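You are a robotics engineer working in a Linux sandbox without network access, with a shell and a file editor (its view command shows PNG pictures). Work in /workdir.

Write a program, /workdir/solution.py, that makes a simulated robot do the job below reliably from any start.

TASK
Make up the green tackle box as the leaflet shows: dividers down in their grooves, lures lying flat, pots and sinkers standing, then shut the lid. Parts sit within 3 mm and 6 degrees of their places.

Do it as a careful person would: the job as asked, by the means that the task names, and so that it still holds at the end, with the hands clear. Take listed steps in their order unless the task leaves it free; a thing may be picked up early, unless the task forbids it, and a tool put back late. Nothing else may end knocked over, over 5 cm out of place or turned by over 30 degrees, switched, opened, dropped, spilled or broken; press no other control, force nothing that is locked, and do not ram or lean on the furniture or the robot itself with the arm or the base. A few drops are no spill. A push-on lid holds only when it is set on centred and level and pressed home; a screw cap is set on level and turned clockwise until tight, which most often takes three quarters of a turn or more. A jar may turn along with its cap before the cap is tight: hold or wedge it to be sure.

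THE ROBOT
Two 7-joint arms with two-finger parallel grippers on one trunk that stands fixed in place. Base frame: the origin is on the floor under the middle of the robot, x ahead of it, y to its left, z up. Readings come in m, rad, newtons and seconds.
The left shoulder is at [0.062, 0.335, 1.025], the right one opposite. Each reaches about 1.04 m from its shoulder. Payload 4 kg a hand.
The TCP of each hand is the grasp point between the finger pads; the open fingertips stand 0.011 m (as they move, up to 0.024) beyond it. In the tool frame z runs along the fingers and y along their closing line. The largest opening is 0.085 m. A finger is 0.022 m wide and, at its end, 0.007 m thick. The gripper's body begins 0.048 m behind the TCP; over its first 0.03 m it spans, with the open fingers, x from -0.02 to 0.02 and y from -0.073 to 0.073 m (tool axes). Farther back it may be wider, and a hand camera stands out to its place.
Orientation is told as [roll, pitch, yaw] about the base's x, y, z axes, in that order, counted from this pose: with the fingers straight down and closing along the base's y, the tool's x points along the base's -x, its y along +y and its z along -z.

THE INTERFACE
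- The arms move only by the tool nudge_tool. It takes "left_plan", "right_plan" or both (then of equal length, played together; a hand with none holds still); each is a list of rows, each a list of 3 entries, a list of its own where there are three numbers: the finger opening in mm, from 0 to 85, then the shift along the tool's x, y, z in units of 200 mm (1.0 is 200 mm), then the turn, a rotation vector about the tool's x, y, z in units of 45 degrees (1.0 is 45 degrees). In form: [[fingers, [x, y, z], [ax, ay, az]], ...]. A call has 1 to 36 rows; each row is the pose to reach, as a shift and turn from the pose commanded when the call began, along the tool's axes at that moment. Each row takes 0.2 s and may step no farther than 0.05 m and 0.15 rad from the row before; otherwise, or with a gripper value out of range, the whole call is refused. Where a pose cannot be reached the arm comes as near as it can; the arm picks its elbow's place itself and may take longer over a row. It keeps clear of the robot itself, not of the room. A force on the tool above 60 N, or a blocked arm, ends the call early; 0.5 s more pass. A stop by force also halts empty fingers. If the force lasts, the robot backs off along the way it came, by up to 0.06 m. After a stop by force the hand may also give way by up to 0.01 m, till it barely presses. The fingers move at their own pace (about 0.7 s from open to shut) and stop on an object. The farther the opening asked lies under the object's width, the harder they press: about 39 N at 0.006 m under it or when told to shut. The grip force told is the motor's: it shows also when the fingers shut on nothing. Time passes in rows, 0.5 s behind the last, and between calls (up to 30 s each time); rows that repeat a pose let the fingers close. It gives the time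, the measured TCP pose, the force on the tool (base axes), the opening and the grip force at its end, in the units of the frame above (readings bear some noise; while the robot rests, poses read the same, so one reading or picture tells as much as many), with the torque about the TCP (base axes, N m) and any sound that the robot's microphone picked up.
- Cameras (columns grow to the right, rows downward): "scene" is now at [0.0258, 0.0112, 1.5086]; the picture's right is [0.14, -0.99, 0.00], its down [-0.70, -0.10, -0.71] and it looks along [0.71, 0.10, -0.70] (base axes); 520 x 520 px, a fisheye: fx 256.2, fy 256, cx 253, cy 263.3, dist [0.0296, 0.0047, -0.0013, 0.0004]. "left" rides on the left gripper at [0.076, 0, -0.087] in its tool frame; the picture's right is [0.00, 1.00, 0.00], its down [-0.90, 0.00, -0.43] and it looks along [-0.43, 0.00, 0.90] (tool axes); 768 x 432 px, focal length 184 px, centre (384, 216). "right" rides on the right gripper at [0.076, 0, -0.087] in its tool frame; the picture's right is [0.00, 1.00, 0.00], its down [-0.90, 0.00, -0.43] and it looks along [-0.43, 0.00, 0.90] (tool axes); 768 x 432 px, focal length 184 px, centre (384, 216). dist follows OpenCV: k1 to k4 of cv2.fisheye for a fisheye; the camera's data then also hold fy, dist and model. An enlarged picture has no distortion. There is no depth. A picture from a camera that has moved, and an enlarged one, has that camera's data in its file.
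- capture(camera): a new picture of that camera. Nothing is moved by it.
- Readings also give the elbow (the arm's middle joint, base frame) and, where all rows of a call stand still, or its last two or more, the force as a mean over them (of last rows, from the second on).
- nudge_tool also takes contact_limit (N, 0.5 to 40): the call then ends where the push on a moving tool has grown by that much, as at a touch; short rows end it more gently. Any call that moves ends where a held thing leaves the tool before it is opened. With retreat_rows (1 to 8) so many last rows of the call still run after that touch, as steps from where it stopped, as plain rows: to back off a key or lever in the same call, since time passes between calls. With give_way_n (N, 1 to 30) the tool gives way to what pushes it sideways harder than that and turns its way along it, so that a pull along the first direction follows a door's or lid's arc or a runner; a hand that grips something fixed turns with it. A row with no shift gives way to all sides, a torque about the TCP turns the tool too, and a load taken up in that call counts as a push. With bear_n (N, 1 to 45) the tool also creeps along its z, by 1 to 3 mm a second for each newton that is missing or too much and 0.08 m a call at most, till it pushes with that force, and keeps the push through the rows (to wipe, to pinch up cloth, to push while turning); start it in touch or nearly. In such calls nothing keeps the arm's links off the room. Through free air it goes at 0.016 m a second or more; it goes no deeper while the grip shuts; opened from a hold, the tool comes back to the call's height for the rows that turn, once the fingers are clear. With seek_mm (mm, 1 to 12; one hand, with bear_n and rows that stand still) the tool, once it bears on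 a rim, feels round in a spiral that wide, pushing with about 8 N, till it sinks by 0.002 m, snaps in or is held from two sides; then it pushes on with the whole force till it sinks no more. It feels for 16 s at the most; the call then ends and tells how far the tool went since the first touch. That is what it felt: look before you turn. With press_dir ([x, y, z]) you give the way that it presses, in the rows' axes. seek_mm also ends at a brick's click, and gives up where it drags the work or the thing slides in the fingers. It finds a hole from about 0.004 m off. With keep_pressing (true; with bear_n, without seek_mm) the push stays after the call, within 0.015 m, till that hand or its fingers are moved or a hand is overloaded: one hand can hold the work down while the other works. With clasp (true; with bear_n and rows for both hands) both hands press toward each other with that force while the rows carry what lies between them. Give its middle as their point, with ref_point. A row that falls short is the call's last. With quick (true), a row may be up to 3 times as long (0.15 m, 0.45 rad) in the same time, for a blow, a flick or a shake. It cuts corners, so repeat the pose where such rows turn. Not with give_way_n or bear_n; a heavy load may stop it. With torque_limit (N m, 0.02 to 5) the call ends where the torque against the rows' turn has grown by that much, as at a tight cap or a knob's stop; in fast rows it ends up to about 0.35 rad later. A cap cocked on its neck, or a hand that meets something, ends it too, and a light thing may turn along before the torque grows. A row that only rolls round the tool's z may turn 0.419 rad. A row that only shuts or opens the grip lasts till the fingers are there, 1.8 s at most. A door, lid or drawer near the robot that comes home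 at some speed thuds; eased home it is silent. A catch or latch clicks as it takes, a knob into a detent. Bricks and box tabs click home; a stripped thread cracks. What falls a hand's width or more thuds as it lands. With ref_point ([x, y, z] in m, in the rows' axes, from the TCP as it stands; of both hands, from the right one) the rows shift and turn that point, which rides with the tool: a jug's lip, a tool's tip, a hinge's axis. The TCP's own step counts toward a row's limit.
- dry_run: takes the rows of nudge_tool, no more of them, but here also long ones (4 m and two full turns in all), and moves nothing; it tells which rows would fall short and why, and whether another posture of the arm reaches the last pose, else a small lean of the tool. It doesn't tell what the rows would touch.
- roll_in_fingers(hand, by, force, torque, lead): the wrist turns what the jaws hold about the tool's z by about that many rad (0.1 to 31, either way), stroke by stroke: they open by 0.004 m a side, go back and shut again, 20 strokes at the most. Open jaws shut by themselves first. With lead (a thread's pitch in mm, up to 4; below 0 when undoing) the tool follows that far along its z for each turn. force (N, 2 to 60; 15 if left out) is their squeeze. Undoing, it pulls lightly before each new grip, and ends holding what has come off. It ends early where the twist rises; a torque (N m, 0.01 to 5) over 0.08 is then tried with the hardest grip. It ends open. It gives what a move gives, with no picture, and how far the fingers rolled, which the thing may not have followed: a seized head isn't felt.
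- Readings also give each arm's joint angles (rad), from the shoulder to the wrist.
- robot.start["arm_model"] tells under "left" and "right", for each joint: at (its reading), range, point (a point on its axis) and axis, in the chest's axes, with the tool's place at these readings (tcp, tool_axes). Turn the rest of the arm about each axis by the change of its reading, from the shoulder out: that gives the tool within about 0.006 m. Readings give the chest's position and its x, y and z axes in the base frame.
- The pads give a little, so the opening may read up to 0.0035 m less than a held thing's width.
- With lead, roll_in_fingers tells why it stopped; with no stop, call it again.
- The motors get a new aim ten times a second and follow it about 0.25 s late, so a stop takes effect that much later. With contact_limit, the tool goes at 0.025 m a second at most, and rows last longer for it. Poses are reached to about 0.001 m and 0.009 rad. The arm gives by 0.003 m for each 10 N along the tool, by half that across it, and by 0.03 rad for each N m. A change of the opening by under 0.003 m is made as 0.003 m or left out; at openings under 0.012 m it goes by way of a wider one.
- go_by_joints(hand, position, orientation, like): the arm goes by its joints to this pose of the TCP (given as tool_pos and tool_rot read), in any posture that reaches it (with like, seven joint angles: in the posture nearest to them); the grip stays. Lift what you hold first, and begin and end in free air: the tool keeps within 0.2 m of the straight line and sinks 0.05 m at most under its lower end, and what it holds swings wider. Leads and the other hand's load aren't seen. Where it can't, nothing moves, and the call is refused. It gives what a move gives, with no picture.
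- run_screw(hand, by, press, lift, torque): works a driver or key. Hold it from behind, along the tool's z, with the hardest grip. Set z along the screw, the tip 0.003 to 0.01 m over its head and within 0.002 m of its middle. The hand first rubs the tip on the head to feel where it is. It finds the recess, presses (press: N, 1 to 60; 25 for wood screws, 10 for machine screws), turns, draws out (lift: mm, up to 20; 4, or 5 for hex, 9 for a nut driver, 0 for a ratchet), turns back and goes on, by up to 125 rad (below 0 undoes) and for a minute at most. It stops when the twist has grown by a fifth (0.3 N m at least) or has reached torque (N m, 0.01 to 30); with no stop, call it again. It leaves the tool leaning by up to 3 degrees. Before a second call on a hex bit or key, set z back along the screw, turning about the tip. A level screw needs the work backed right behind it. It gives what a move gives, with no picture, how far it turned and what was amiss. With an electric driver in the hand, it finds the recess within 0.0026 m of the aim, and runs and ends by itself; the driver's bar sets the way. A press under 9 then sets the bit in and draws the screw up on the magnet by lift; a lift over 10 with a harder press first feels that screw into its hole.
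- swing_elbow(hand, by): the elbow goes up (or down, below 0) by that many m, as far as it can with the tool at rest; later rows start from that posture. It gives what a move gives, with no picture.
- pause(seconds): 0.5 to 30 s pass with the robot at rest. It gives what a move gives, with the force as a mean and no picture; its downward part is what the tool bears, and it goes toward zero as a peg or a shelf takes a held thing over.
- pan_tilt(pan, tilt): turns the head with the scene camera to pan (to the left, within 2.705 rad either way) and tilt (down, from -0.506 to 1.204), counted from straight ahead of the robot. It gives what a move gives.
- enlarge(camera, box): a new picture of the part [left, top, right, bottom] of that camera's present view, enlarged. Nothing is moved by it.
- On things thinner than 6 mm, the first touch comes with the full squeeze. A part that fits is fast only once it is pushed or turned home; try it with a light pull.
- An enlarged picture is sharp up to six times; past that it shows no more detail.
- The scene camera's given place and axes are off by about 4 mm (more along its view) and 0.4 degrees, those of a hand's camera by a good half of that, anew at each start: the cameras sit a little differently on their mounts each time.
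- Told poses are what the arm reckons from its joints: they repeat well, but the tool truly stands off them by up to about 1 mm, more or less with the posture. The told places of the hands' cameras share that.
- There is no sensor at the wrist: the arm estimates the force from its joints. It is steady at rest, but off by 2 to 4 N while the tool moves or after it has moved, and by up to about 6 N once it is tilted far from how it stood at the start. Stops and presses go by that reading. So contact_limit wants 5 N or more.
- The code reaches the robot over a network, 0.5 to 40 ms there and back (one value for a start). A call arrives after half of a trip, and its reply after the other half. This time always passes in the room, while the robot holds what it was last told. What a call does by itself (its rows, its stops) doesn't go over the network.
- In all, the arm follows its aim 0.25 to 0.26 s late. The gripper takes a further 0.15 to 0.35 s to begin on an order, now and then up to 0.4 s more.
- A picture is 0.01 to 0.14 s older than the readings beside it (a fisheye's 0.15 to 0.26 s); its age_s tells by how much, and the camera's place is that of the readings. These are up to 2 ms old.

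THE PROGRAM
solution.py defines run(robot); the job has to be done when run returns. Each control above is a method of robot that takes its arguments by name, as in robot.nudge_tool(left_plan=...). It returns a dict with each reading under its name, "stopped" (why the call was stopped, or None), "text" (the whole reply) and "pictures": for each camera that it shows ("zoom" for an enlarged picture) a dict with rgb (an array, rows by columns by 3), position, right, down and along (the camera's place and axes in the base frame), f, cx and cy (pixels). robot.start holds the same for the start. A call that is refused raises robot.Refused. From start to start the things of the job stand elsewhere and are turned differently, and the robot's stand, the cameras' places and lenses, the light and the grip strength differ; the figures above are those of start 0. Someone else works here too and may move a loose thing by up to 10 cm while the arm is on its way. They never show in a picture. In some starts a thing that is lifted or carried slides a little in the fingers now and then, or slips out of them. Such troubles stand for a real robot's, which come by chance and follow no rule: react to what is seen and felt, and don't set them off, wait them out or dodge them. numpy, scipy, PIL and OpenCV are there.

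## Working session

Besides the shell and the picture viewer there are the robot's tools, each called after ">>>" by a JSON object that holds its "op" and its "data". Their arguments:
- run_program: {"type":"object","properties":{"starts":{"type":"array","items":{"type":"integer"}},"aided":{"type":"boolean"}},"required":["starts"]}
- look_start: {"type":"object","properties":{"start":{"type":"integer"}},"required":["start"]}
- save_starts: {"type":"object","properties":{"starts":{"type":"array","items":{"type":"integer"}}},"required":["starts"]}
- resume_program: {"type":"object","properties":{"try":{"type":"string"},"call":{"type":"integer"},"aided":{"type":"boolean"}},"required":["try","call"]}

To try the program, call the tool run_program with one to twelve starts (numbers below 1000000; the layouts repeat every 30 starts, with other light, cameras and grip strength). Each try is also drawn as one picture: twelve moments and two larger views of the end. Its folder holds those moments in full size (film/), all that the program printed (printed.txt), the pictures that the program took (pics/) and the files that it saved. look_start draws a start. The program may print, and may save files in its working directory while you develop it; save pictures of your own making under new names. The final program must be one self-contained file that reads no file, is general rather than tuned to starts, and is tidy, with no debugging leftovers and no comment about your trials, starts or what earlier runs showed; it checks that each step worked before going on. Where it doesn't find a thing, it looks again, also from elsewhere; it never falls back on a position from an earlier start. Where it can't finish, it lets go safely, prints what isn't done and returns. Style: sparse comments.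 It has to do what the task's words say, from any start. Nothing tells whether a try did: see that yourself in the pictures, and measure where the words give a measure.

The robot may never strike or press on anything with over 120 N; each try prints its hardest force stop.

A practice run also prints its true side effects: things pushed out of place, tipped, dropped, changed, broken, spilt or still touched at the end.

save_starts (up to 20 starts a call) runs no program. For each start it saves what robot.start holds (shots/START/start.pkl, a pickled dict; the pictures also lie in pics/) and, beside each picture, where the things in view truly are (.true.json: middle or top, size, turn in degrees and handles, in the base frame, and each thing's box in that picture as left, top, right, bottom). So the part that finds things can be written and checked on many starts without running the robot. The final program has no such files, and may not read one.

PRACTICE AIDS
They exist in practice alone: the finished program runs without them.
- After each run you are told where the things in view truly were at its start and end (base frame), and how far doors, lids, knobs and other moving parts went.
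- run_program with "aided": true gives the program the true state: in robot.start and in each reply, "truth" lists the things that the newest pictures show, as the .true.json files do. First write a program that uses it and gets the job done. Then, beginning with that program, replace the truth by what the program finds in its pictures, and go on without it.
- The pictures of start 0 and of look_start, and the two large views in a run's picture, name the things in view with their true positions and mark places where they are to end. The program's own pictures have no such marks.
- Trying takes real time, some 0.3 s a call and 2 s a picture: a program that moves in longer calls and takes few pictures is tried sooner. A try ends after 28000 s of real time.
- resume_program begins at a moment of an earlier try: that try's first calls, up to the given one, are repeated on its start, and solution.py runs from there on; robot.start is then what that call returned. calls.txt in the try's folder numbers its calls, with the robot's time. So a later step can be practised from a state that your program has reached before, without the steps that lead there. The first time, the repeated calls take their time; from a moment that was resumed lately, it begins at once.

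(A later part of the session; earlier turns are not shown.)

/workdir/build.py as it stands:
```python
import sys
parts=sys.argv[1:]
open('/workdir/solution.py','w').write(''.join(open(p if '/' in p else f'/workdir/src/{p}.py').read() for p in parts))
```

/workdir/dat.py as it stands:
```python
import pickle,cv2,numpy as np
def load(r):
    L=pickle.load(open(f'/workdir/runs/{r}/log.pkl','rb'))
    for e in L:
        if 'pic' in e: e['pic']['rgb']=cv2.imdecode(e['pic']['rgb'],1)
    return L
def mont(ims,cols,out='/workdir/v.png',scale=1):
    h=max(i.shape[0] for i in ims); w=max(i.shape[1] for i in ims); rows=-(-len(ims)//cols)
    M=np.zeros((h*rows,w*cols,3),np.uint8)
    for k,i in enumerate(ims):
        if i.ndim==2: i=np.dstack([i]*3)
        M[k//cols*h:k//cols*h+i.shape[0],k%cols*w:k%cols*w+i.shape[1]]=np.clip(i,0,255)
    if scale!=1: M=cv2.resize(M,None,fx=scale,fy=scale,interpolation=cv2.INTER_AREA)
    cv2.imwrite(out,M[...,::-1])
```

>>> {"op": "run_program", "data": {"starts": [13], "aided": true}}

```text
start 13: the program ran to its end; ended at 63 s after 57 calls; force stops 0; side effects: none; picture: runs/020_start13/film.png
truly, at the start (base frame, m): green tackle box middle [0.519, 0.038, 0.757], turned -24.0 degrees; box divider middle [0.419, 0.411, 0.761], turned -83.0 degrees; box divider middle [0.423, 0.377, 0.761], turned -83.0 degrees; box divider middle [0.427, 0.344, 0.761], turned -83.0 degrees; box divider middle [0.431, 0.31, 0.761], turned -83.0 degrees; box divider middle [0.436, 0.276, 0.761], turned -83.0 degrees; box divider middle [0.44, 0.242, 0.761], turned -83.0 degrees; green minnow lure middle [0.698, 0.194, 0.748], turned -3.0 degrees; white popper lure middle [0.612, 0.26, 0.748], turned -179.0 degrees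; orange crank lure middle [0.625, 0.422, 0.748], turned 44.0 degrees; yellow shot pot middle [0.688, -0.343, 0.753], turned -124.0 degrees; blue swivel pot middle [0.544, -0.213, 0.753], turned 47.0 degrees; red bead pot middle [0.67, -0.124, 0.753], turned 88.0 degrees; bell sinker middle [0.615, -0.098, 0.753], turned 24.0 degrees; bell sinker middle [0.775, -0.161, 0.753], turned 50.0 degrees; bell sinker middle [0.794, -0.036, 0.753], turned -109.0 degrees
truly, at the end (base frame, m): green tackle box middle [0.52, 0.038, 0.757], turned -24.0 degrees; box divider middle [0.419, 0.411, 0.761], turned -83.0 degrees; box divider middle [0.423, 0.377, 0.761], turned -83.0 degrees; box divider middle [0.427, 0.344, 0.761], turned -83.0 degrees; box divider middle [0.431, 0.31, 0.761], turned -83.0 degrees; box divider middle [0.436, 0.276, 0.761], turned -83.0 degrees; box divider middle [0.44, 0.242, 0.761], turned -83.0 degrees; green minnow lure middle [0.698, 0.194, 0.748], turned -3.0 degrees; white popper lure middle [0.612, 0.26, 0.748], turned -179.0 degrees; orange crank lure middle [0.625, 0.422, 0.748], turned 44.0 degrees; yellow shot pot middle [0.688, -0.343, 0.753], turned -124.0 degrees; blue swivel pot middle [0.544, -0.213, 0.753], turned 47.0 degrees; red bead pot middle [0.67, -0.124, 0.753], turned 88.0 degrees; bell sinker middle [0.615, -0.098, 0.753], turned 24.0 degrees; bell sinker middle [0.775, -0.161, 0.753], turned 50.0 degrees; bell sinker middle [0.794, -0.036, 0.753], turned -109.0 degrees
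```

```bash
cd /workdir && cut -c1-150 runs/020*/log.txt; python - <<'E'
from t0 import *
L=[e for e in load('020_start13') if e['tag']=='lid']
mont([cv2.resize(e['pic']['rgb'],(int(300*e['pic']['rgb'].shape[1]/e['pic']['rgb'].shape[0]),300)) for e in L if e['cam']!='scene']+[np.hstack([cv2.resize(e['pic']['rgb'],(266,266)) for e in L if e['cam']=='scene'][k:k+2]) for k in (0,2,4)],3,scale=0.9)
E
```

```text
   box [-6.3 -3.1  0.4] 0.77
(np.float64(2.1835764155843664), 0.5364564671971387) 2.189736001381501
(120, 85) [0.0, 1.3, 0.3]
(80, 40) [1.0, 0.3, 0.3]
(35, 15) [1.0, 1.3, 0.8]
(12, 6) [0.0, 1.4, 0.9]
   [44 44s] stopped in row 6 (left hand): the force on the tool changed by as much as was asked; the commanded pose now lies on the row's line, as far
6 [  0.  -55.6  33.3] [0.5, -0.4, 2.2]
   [46 47s] stopped in row 7 (left hand): the force on the tool changed by as much as was asked; the commanded pose now lies on the row's line, as far
12 [  0.2 -55.5  33.5] [0.1, 0.4, 2.7]
   [48 50s] stopped in row 8 (left hand): the force on the tool changed by as much as was asked; the commanded pose now lies on the row's line, as far
20 [ -0.3 -56.3  33.7] [-0.8, 0.9, 3.0]
   [50 53s] stopped in row 8 (left hand): the force on the tool changed by as much as was asked; the commanded pose now lies on the row's line, as far
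30 [  0.2 -56.5  33.8] [-1.7, 1.0, 2.5]
40 [  0.5 -55.8  33.2] [-8.0, 4.7, 29.6]
```

View /workdir/v.png

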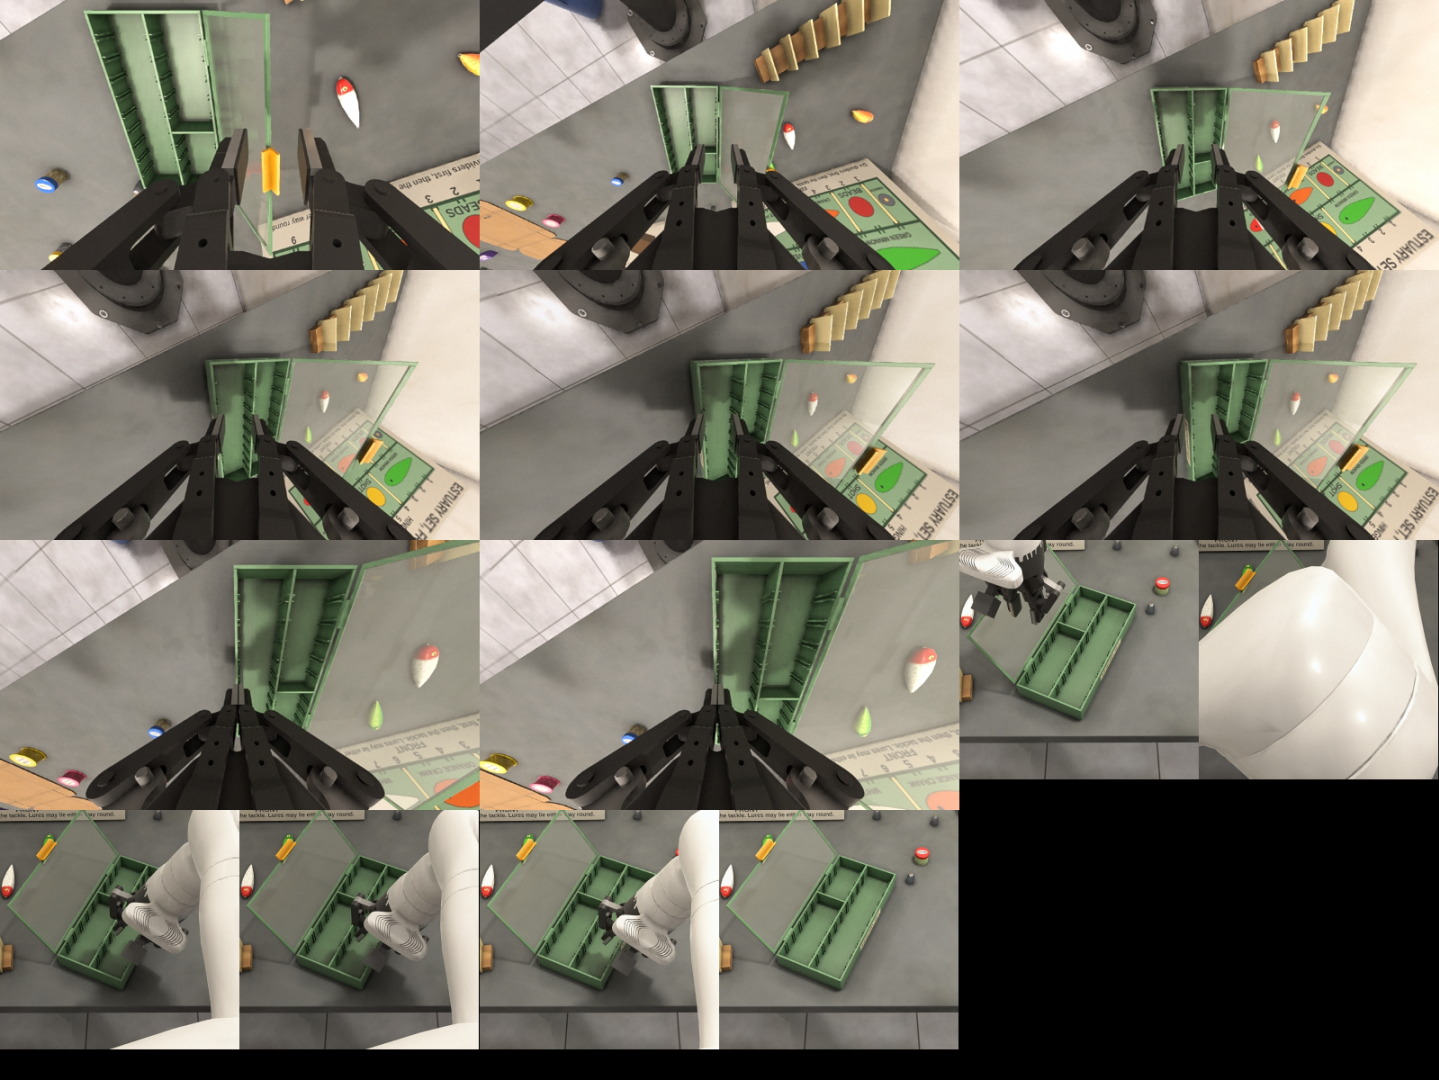

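```bash
cd /workdir; cat b.sh; wc -l src/* exp/*
```

```text
python /workdir/build.py a_base b_arm bb_things c_see cc_find d_rig e_plan f_job "$@"
  123 src/a_base.py
   89 src/b_arm.py
  111 src/bb_things.py
  146 src/c_see.py
  181 src/cc_find.py
  118 src/d_rig.py
  201 src/e_plan.py
  147 src/f_job.py
   24 exp/cal.py
   36 exp/dev.py
   26 exp/hull.py
   35 exp/lid.py
   28 exp/survey.py
   29 exp/x.py
 1294 total
```

```bash
cd /workdir; cat src/a_base.py src/b_arm.py src/bb_things.py
```

```text
"""Makes up the green tackle box as its leaflet shows and shuts the lid."""
import itertools

import cv2
import numpy as np
from scipy import ndimage
from scipy.spatial.transform import Rotation

MM = 1e-3
DEG = np.pi / 180
HANDS = ("left", "right")
X, Y, Z = np.eye(3)
DOWN = np.diag([-1.0, 1.0, -1.0])
TABLE = 0.74


# ---------------------------------------------------------------- geometry

def turn(vector):
    return Rotation.from_rotvec(vector).as_matrix()


def pose(place=(0, 0, 0), rot=np.eye(3)):
    T = np.eye(4)
    T[:3, :3], T[:3, 3] = rot, place
    return T


def inverse(T):
    return pose(-T[:3, :3].T @ T[:3, 3], T[:3, :3].T)


def apply(T, points):
    return np.asarray(points) @ T[:3, :3].T + T[:3, 3]


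def shifted(T, by):
    return pose(T[:3, 3] + by, T[:3, :3])


def flat_pose(x, y, yaw=0.0, z=TABLE):
    return pose((x, y, z), turn(Z * yaw))


def yaw_of(T):
    return np.arctan2(T[1, 0], T[0, 0])


def apart(A, B):
    """Distance and angle between two poses."""
    return (np.linalg.norm(A[:3, 3] - B[:3, 3]),
            Rotation.from_matrix(A[:3, :3].T @ B[:3, :3]).magnitude())


def unit(v):
    return v / (np.linalg.norm(v, axis=-1, keepdims=True) + 1e-12)


def grid(*axes):
    return np.stack(np.meshgrid(*axes, indexing="ij"), -1).reshape(-1, len(axes))


# A block is a row of 16 numbers: centre, half sizes, axes, and the room to keep round it.

def block(x, y, z, room=0.0):
    """A block from its extents in mm."""
    ends = np.sort(np.array([x, y, z], float), axis=1) * MM
    return np.concatenate([ends.mean(1), np.diff(ends)[:, 0] / 2, np.eye(3).ravel(), [room * MM]])


def placed(T, blocks):
    """The blocks at one pose, or at each of a stack of poses."""
    blocks = np.asarray(blocks).reshape(-1, 16)
    R, t = T[..., None, :3, :3], T[..., None, :3, 3]
    out = np.broadcast_to(blocks, T.shape[:-2] + blocks.shape).copy()
    out[..., :3] = (R @ blocks[:, :3, None])[..., 0] + t
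    out[..., 6:15] = (R @ blocks[:, 6:15].reshape(-1, 3, 3)).reshape(out.shape[:-1] + (9,))
    return out


def rods(a, b, radius):
    along = unit(b - a)
    side = unit(np.cross(along, Y + 1e-3 * X))
    axes = np.stack([side, np.cross(along, side), along], -1).reshape(a.shape[:-1] + (9,))
    half = np.linalg.norm(b - a, axis=-1, keepdims=True) / 2 * Z
    return np.concatenate([(a + b) / 2, half, axes, np.full(a.shape[:-1] + (1,), radius)], -1)


def clearance(moving, fixed, enough=0.03):
    """Least gap to the fixed blocks for each set in moving (sets, blocks, 16), by separating axes."""
    gaps = np.full(len(moving), enough)
    a = moving.reshape(-1, 16)
    Rf = fixed[:, 6:15].reshape(-1, 3, 3)
    local = (a[:, :3] @ Rf.transpose(1, 0, 2).reshape(3, -1)).reshape(len(a), -1, 3)
    local = np.abs(local - np.einsum("ni,nij->nj", fixed[:, :3], Rf)) - fixed[:, 3:6]
    bound = (np.linalg.norm(a[:, 3:6], axis=1) + a[:, 15])[:, None] + fixed[:, 15] + enough
    i, j = np.nonzero((np.maximum(local, 0) ** 2).sum(2) < bound ** 2)
    Ra = a[i, 6:15].reshape(-1, 3, 3).transpose(0, 2, 1)
    R, t = Ra @ Rf[j], (Ra @ (fixed[j, :3] - a[i, :3])[..., None])[..., 0]
    S, ha, hb = np.abs(R), a[i, 3:6], fixed[j, 3:6]
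    on_a = np.abs(t) - ha - np.einsum("nij,nj->ni", S, hb)
    on_b = np.abs(np.einsum("ni,nij->nj", t, R)) - hb - np.einsum("ni,nij->nj", ha, S)
    p, q = [1, 2, 0], [2, 0, 1]
    crossed = (np.abs(t[:, q, None] * R[:, p] - t[:, p, None] * R[:, q])
               - ha[:, p, None] * S[:, q] - ha[:, q, None] * S[:, p]
               - hb[:, None, p] * S[:, :, q] - hb[:, None, q] * S[:, :, p])
    sine = np.sqrt(np.maximum(1 - R ** 2, 1e-6))
    crossed = np.where(sine > 0.05, crossed / sine, -1).reshape(-1, 9)
    gap = np.hstack([on_a, on_b, crossed]).max(1) - a[i, 15] - fixed[j, 15]
    np.minimum.at(gaps, i // moving.shape[1], gap)
    return gaps


def hidden(eye, points, blocks):
    """Which points lie behind one of the blocks."""
    R = blocks[:, 6:15].reshape(-1, 3, 3)
    start = np.einsum("ni,nij->nj", eye - blocks[:, :3], R)
    step = np.einsum("pi,nij->pnj", points - eye, R) + 1e-12
    half = blocks[:, 3:6] + blocks[:, 15:]
    a, b = (-half - start) / step, (half - start) / step
    enter, leave = np.minimum(a, b).max(2), np.maximum(a, b).min(2)
    own = 1 - 1.5 * MM / np.linalg.norm(points - eye, axis=1)
    return ((enter < leave) & (enter > 0.01) & (enter < own[:, None])).any(1)


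# ---------------------------------------------------------------- the arms

PARKED = np.array([0.0, 0.0, 0.0, 1.45, 0.0, 1.6, 0.0])


def tip_depth(opening):
    """How far the fingertips stand beyond the TCP; both in mm."""
    return float(np.interp(opening, [0, 10, 30, 50, 70, 85], [24.4, 24.3, 23.4, 20.9, 16.3, 10.7]))


def gripper(opening):
    w, tip = opening / 2, tip_depth(opening)
    out, back = (np.interp(opening, [0, 10, 30, 50, 85], at) for at in ([56, 58, 60.5, 63, 63], [64, 67, 72, 77, 88]))
    parts = []
    for s in (-1, 1):
        outer, inner = rods(np.array([[0, s * (w + 24.5), tip - 50], [0, s * (w + 7), tip - 44]]) * MM,
                            np.array([[0, s * out, -back], [0, s * 13.2, -78]]) * MM, 6.2 * MM)
        outer[3], inner[3] = 7.5 * MM, 13.5 * MM
        parts += [block((-11, 11), (s * w, s * (w + 6.5)), (tip - 37.5, tip)),
                  block((-7.5, 7.5), (s * w, s * (w + 13)), (tip - 48, tip - 6)),
                  block((-7.5, 7.5), (s * w, s * (w + 21)), (tip - 50, tip - 34)), outer, inner]
    return np.array(parts + [
        block((-8, 8), (-out, out), (-90, -back), 6.5),
        block((-38, 38), (-42, 42), (-240, -85), 2),
        block((-20, 20), (-42, 42), (-85, -68), 2),
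        block((-54, -30), (-30, 30), (-121, -78), 3),
        block((63, 97), (-16, 16), (-116, -79), 3),
        block((0, 75), (-46, 46), (-176, -123), 3)])


class Chain:
    """Kinematics of one arm, for many postures at once."""

    def __init__(self, start, hand):
        model = start["arm_model"][hand]
        axes, chest = np.array(start["chest axes"]), np.array(start["chest position"])
        self.zero, self.limits = np.array(model["at"]), np.array(model["range"])
        self.points = np.array(model["point"]) @ axes + chest
        self.axes = unit(np.array(model["axis"]) @ axes)
        self.tool = pose(np.array(model["tcp"]) @ axes + chest, (np.array(model["tool_axes"]) @ axes).T)
        self.skews = [np.cross(np.eye(3), axis) for axis in self.axes]

    def forward(self, q):
        """Tool poses, joint points and joint axes."""
        q = np.atleast_2d(q) - self.zero
        R, t = np.tile(np.eye(3), (len(q), 1, 1)), np.zeros((len(q), 3))
        points, axes = [], []
        for K, point, axis, angle in zip(self.skews, self.points, self.axes, q.T[..., None, None]):
            points.append(R @ point + t)
            axes.append(R @ axis)
            R = R @ (np.eye(3) + np.sin(angle) * K + (1 - np.cos(angle)) * (K @ K))
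            t = points[-1] - R @ point
        T = np.tile(np.eye(4), (len(q), 1, 1))
        T[:, :3, :3], T[:, :3, 3] = R, t
        return T @ self.tool, np.stack(points, 1), np.stack(axes, 1)

    def solve(self, T, swivel, guess=None):
        """Postures for the poses T with the third joint at swivel, and whether each is sound."""
        place, pointing = T[:, :3, 3], T[:, :3, 2]
        if guess is None:
            q = np.tile([0, 0.7, 0, 1.4, 0, 1.1, 0.0], (len(T), 1))
            wrist = place - 0.31 * pointing - self.points[1]
            q[:, 0] = self.axes[0, 2] * np.arctan2(wrist[:, 1], wrist[:, 0]) + 0.5 * swivel
        else:
            q = guess.copy()
        q[:, 2] = swivel
        free = [0, 1, 3, 4, 5]
        for _ in range(14 if guess is None else 6):
            now, points, axes = self.forward(q)
            z = now[:, None, :3, 2]
            miss = np.hstack([place - now[:, :3, 3], 0.3 * np.cross(z[:, 0], pointing)])
            J = np.concatenate([np.cross(axes, now[:, None, :3, 3] - points),
                                0.3 * (axes - z * (axes * z).sum(2, keepdims=True))], 2)[:, free]
            step = np.linalg.solve(J @ J.transpose(0, 2, 1) + 1e-4 * np.eye(5), J @ miss[..., None])[..., 0]
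            q[:, free] += step * np.minimum(1, 0.5 / (np.abs(step).max(1, keepdims=True) + 1e-9))
            q[:, 3] = np.maximum(q[:, 3], 0.15)
        have, want = now[:, :3, 0], T[:, :3, 0]
        q[:, 6] += np.arctan2((np.cross(have, want) * axes[:, 6]).sum(1), (have * want).sum(1))
        q[:, 6] = (q[:, 6] + np.pi) % (2 * np.pi) - np.pi
        inside = ((q > self.limits[:, 0] + 0.08) & (q < self.limits[:, 1] - 0.08)).all(1)
        return q, inside & (np.linalg.norm(miss, axis=1) < 1.5 * MM)

    def links(self, q):
        T, points, _ = self.forward(q)
        flange = T[:, :3, 3] - 0.2 * T[:, :3, 2]
        line = np.stack([points[:, 1], points[:, 3], points[:, 5], flange], 1)
        return T, rods(line[:, :-1], line[:, 1:], 0.052)


# ---------------------------------------------------------------- the things (sizes in mm)

# A shape is a list of convex pieces: points, and the mix of colours that drops across their outline.
ANY, BRIGHT, GREEN = np.zeros(3), np.ones(3) / 3, np.array([-0.5, 1.0, 0.0])
FLOOR, RIM, ROW, PITCH = 4.0, 34.0, 29.5, 24.0
HINGE = np.array([0, 62.5, 34.5]) * MM
LID_LENGTH = 123.0


def corners(x, y, z):
    return grid(np.atleast_1d(x), np.atleast_1d(y), np.atleast_1d(z)) * MM


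def lathe(profile):
    angle = np.arange(36) * 10 * DEG
    return np.vstack([np.stack([r * np.cos(angle), r * np.sin(angle), z + 0 * angle], 1) for r, z in profile]) * MM


def groove(number):
    return -120 + PITCH * number


WALLS = [((-123, 123), (-60.5, -57.5)), ((-123, 123), (57.5, 60.5)), ((-120, 120), (-1.5, 1.5)),
         ((-123, -120), (-57.5, 57.5)), ((120, 123), (-57.5, 57.5)), ((22.5, 25.5), (1.5, 57.5))]
BOX_SHAPE = [(corners(x, y, RIM), GREEN) for x, y in WALLS]
BOX_BODY = np.array([block(x, y, (0, RIM)) for x, y in WALLS] + [block((-123, 123), (-60, 60), (0, FLOOR))]
                    + [block((groove(k) - 3.45, groove(k) + 3.45), y, (0, RIM))
                       for k in range(1, 10) for y in ((-57.5, -54.5), (-4.5, 4.5), (54.5, 57.5))])
LID_FRAME = [((-123, -119), (-LID_LENGTH, -2)), ((119, 123), (-LID_LENGTH, -2)), ((-123, 123), (-LID_LENGTH, -119))]
LID_SHAPE = ([(corners(x, y, (-0.5, 2.5)), np.array([-1.0, 1.0, 0.0])) for x, y in LID_FRAME]
             + [(corners((-22, 22), (-132, -120), (-8, 3)), np.array([1.0, 0.0, -1.0]))])
LID_OPAQUE = np.array([block(x, y, (-0.5, 2.5)) for x, y in LID_FRAME] + [block((-22, 22), (-133, -118), (-9, 4))])
LID_BODY = np.array([block((-123, 123), (-LID_LENGTH, 0), (-0.5, 3), 1), block((-22, 22), (-133, -118), (-9, 4), 2)])
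RACK_SLOTS = [pose((0.034 * (k - 2.5), 0, 6 * MM)) for k in range(6)]
RACK_SHAPE = [(corners((-98, 98), (-22, 22), (0, 16)), np.array([1.0, 0.0, -1.0]))]
RACK_BODY = np.array([block((-98, 98), (-22, 22), (0, 16))])
CARD_SIZE, CARD_LEAN = (420, 300), pose(rot=turn(Y * 29 * DEG))
CARD_SHAPE = [(apply(CARD_LEAN, corners(0, (-210, 210), (0, 300))), BRIGHT)]
CARD_BODY = np.vstack([placed(CARD_LEAN, block((0, 10), (-210, 210), (0, 300), 8)),
                       block((140, 200), (-210, 210), (0, 262), 8), block((70, 140), (-210, 210), (0, 125), 8)])


class Kind:
    """One sort of part. It stands on its origin; a lure's head is at +x, a divider is thin along x."""

    def __init__(self, name, form, shape, body, width, hue=None):
        self.name, self.form, self.shape, self.width, self.hue = name, form, shape, width, hue
        self.body = np.array(body)
        self.cloud = np.vstack([cloud for cloud, _ in shape])
        self.middle = (self.cloud.min(0) + self.cloud.max(0)) / 2
        self.height = self.cloud[:, 2].max()
        self.round = form in ("pot", "sinker")
        fall, axis = {"divider": (90, 1.25), "pot": (90, 14), "sinker": (101, 7.3), "lure": (0, 0)}[form]
        tipped = turn(Y * fall * DEG)
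        self.fallen = pose(Z * axis * MM - tipped @ self.middle, tipped) if fall else None


def lure(name, length, width, height, cue, hue):
    along = np.array([0, 0.1, 0.25, 0.4, 0.55, 0.67, 0.8, 0.9, 0.96, 1])
    girth = np.array([0.08, 0.31, 0.61, 0.84, 0.97, 1, 0.93, 0.74, 0.5, 0.1])
    rings = lathe(zip(girth, along - 0.5))
    cloud = rings[:, [2, 0, 1]] * [length, width / 2, height / 2] + Z * height / 2 * MM
    body = [block((-length / 2, 0), (-0.42 * width, 0.42 * width), (1, height - 1)),
            block((0, length / 2), (-width / 2, width / 2), (0.5, height))]
    return Kind(name, "lure", [(cloud, np.array(cue))], body, width, hue)


def pot(name, cue, hue):
    shape = [(lathe([(14, 19), (14, 26)]), np.array(cue)), (lathe([(13.5, 0), (13.5, 26)]), ANY)]
    return Kind(name, "pot", shape, [block((-12, 12), (-12, 12), (0.5, 26))], 28, hue)


DIVIDER = Kind("divider", "divider",
               [(corners((-1.25, 1.25), (-27.5, 27.5), 29.5), BRIGHT),
                (corners((-1.25, 1.25), (-27.5, 27.5), (0, 29.5)), ANY)]
               + [(corners((-1.25, 1.25), y, z), ANY) for y in (-27.5, 27.5) for z in (0, 29.5)],
               [block((-1.25, 1.25), (-27.5, 27.5), (0.5, 29.5))], 2.5, (25, 65))
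SINKER = Kind("sinker", "sinker",
              [(lathe([(8, 0), (8, 7), (7.6, 11), (6.6, 16), (5.2, 19.5), (3.6, 22)]), ANY), (lathe([(3.6, 22)]), BRIGHT)],
              [block((-7, 7), (-7, 7), (0.5, 22))], 14)
POPPER = lure("white popper", 78, 22, 17, (1, 0, 0), None)
CRANK = lure("orange crank", 54, 24, 17, (0.8, 0, -0.5), (12, 64))
MINNOW = lure("green minnow", 78, 20, 16, (0, 0.8, -0.5), (58, 120))
RED = pot("red bead pot", (1, -1, 0), (-20, 14))
YELLOW = pot("yellow shot pot", (0.5, 0.5, -1), (42, 68))
BLUE = pot("blue swivel pot", (-1, 0, 1), (195, 240))
KINDS = (DIVIDER, POPPER, CRANK, MINNOW, RED, YELLOW, BLUE, SINKER)

# The leaflet: kind, row (+1 at the hinge) and the groove number at the part's middle.
LEAFLET = [(DIVIDER, 1, 4), (DIVIDER, 1, 8), (DIVIDER, 1, 9), (DIVIDER, -1, 1), (DIVIDER, -1, 3), (DIVIDER, -1, 6),
           (YELLOW, 1, 5), (BLUE, 1, 7), (RED, -1, 2), (SINKER, 1, 8.5), (SINKER, 1, 9.53), (SINKER, -1, 0.47),
           (CRANK, -1, 4.5), (POPPER, -1, 8), (MINNOW, 1, 2)]


class Thing:
    def __init__(self, kind, T, quality=0.0):
        self.kind, self.T, self.quality = kind, T, quality

    @property
    def place(self):
        return apply(self.T, self.kind.middle)

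    @property
    def upright(self):
        return abs(self.T[2, 2]) > 0.8


def lid_pose(box, angle):
    return box @ pose(HINGE, turn(-X * angle))
```

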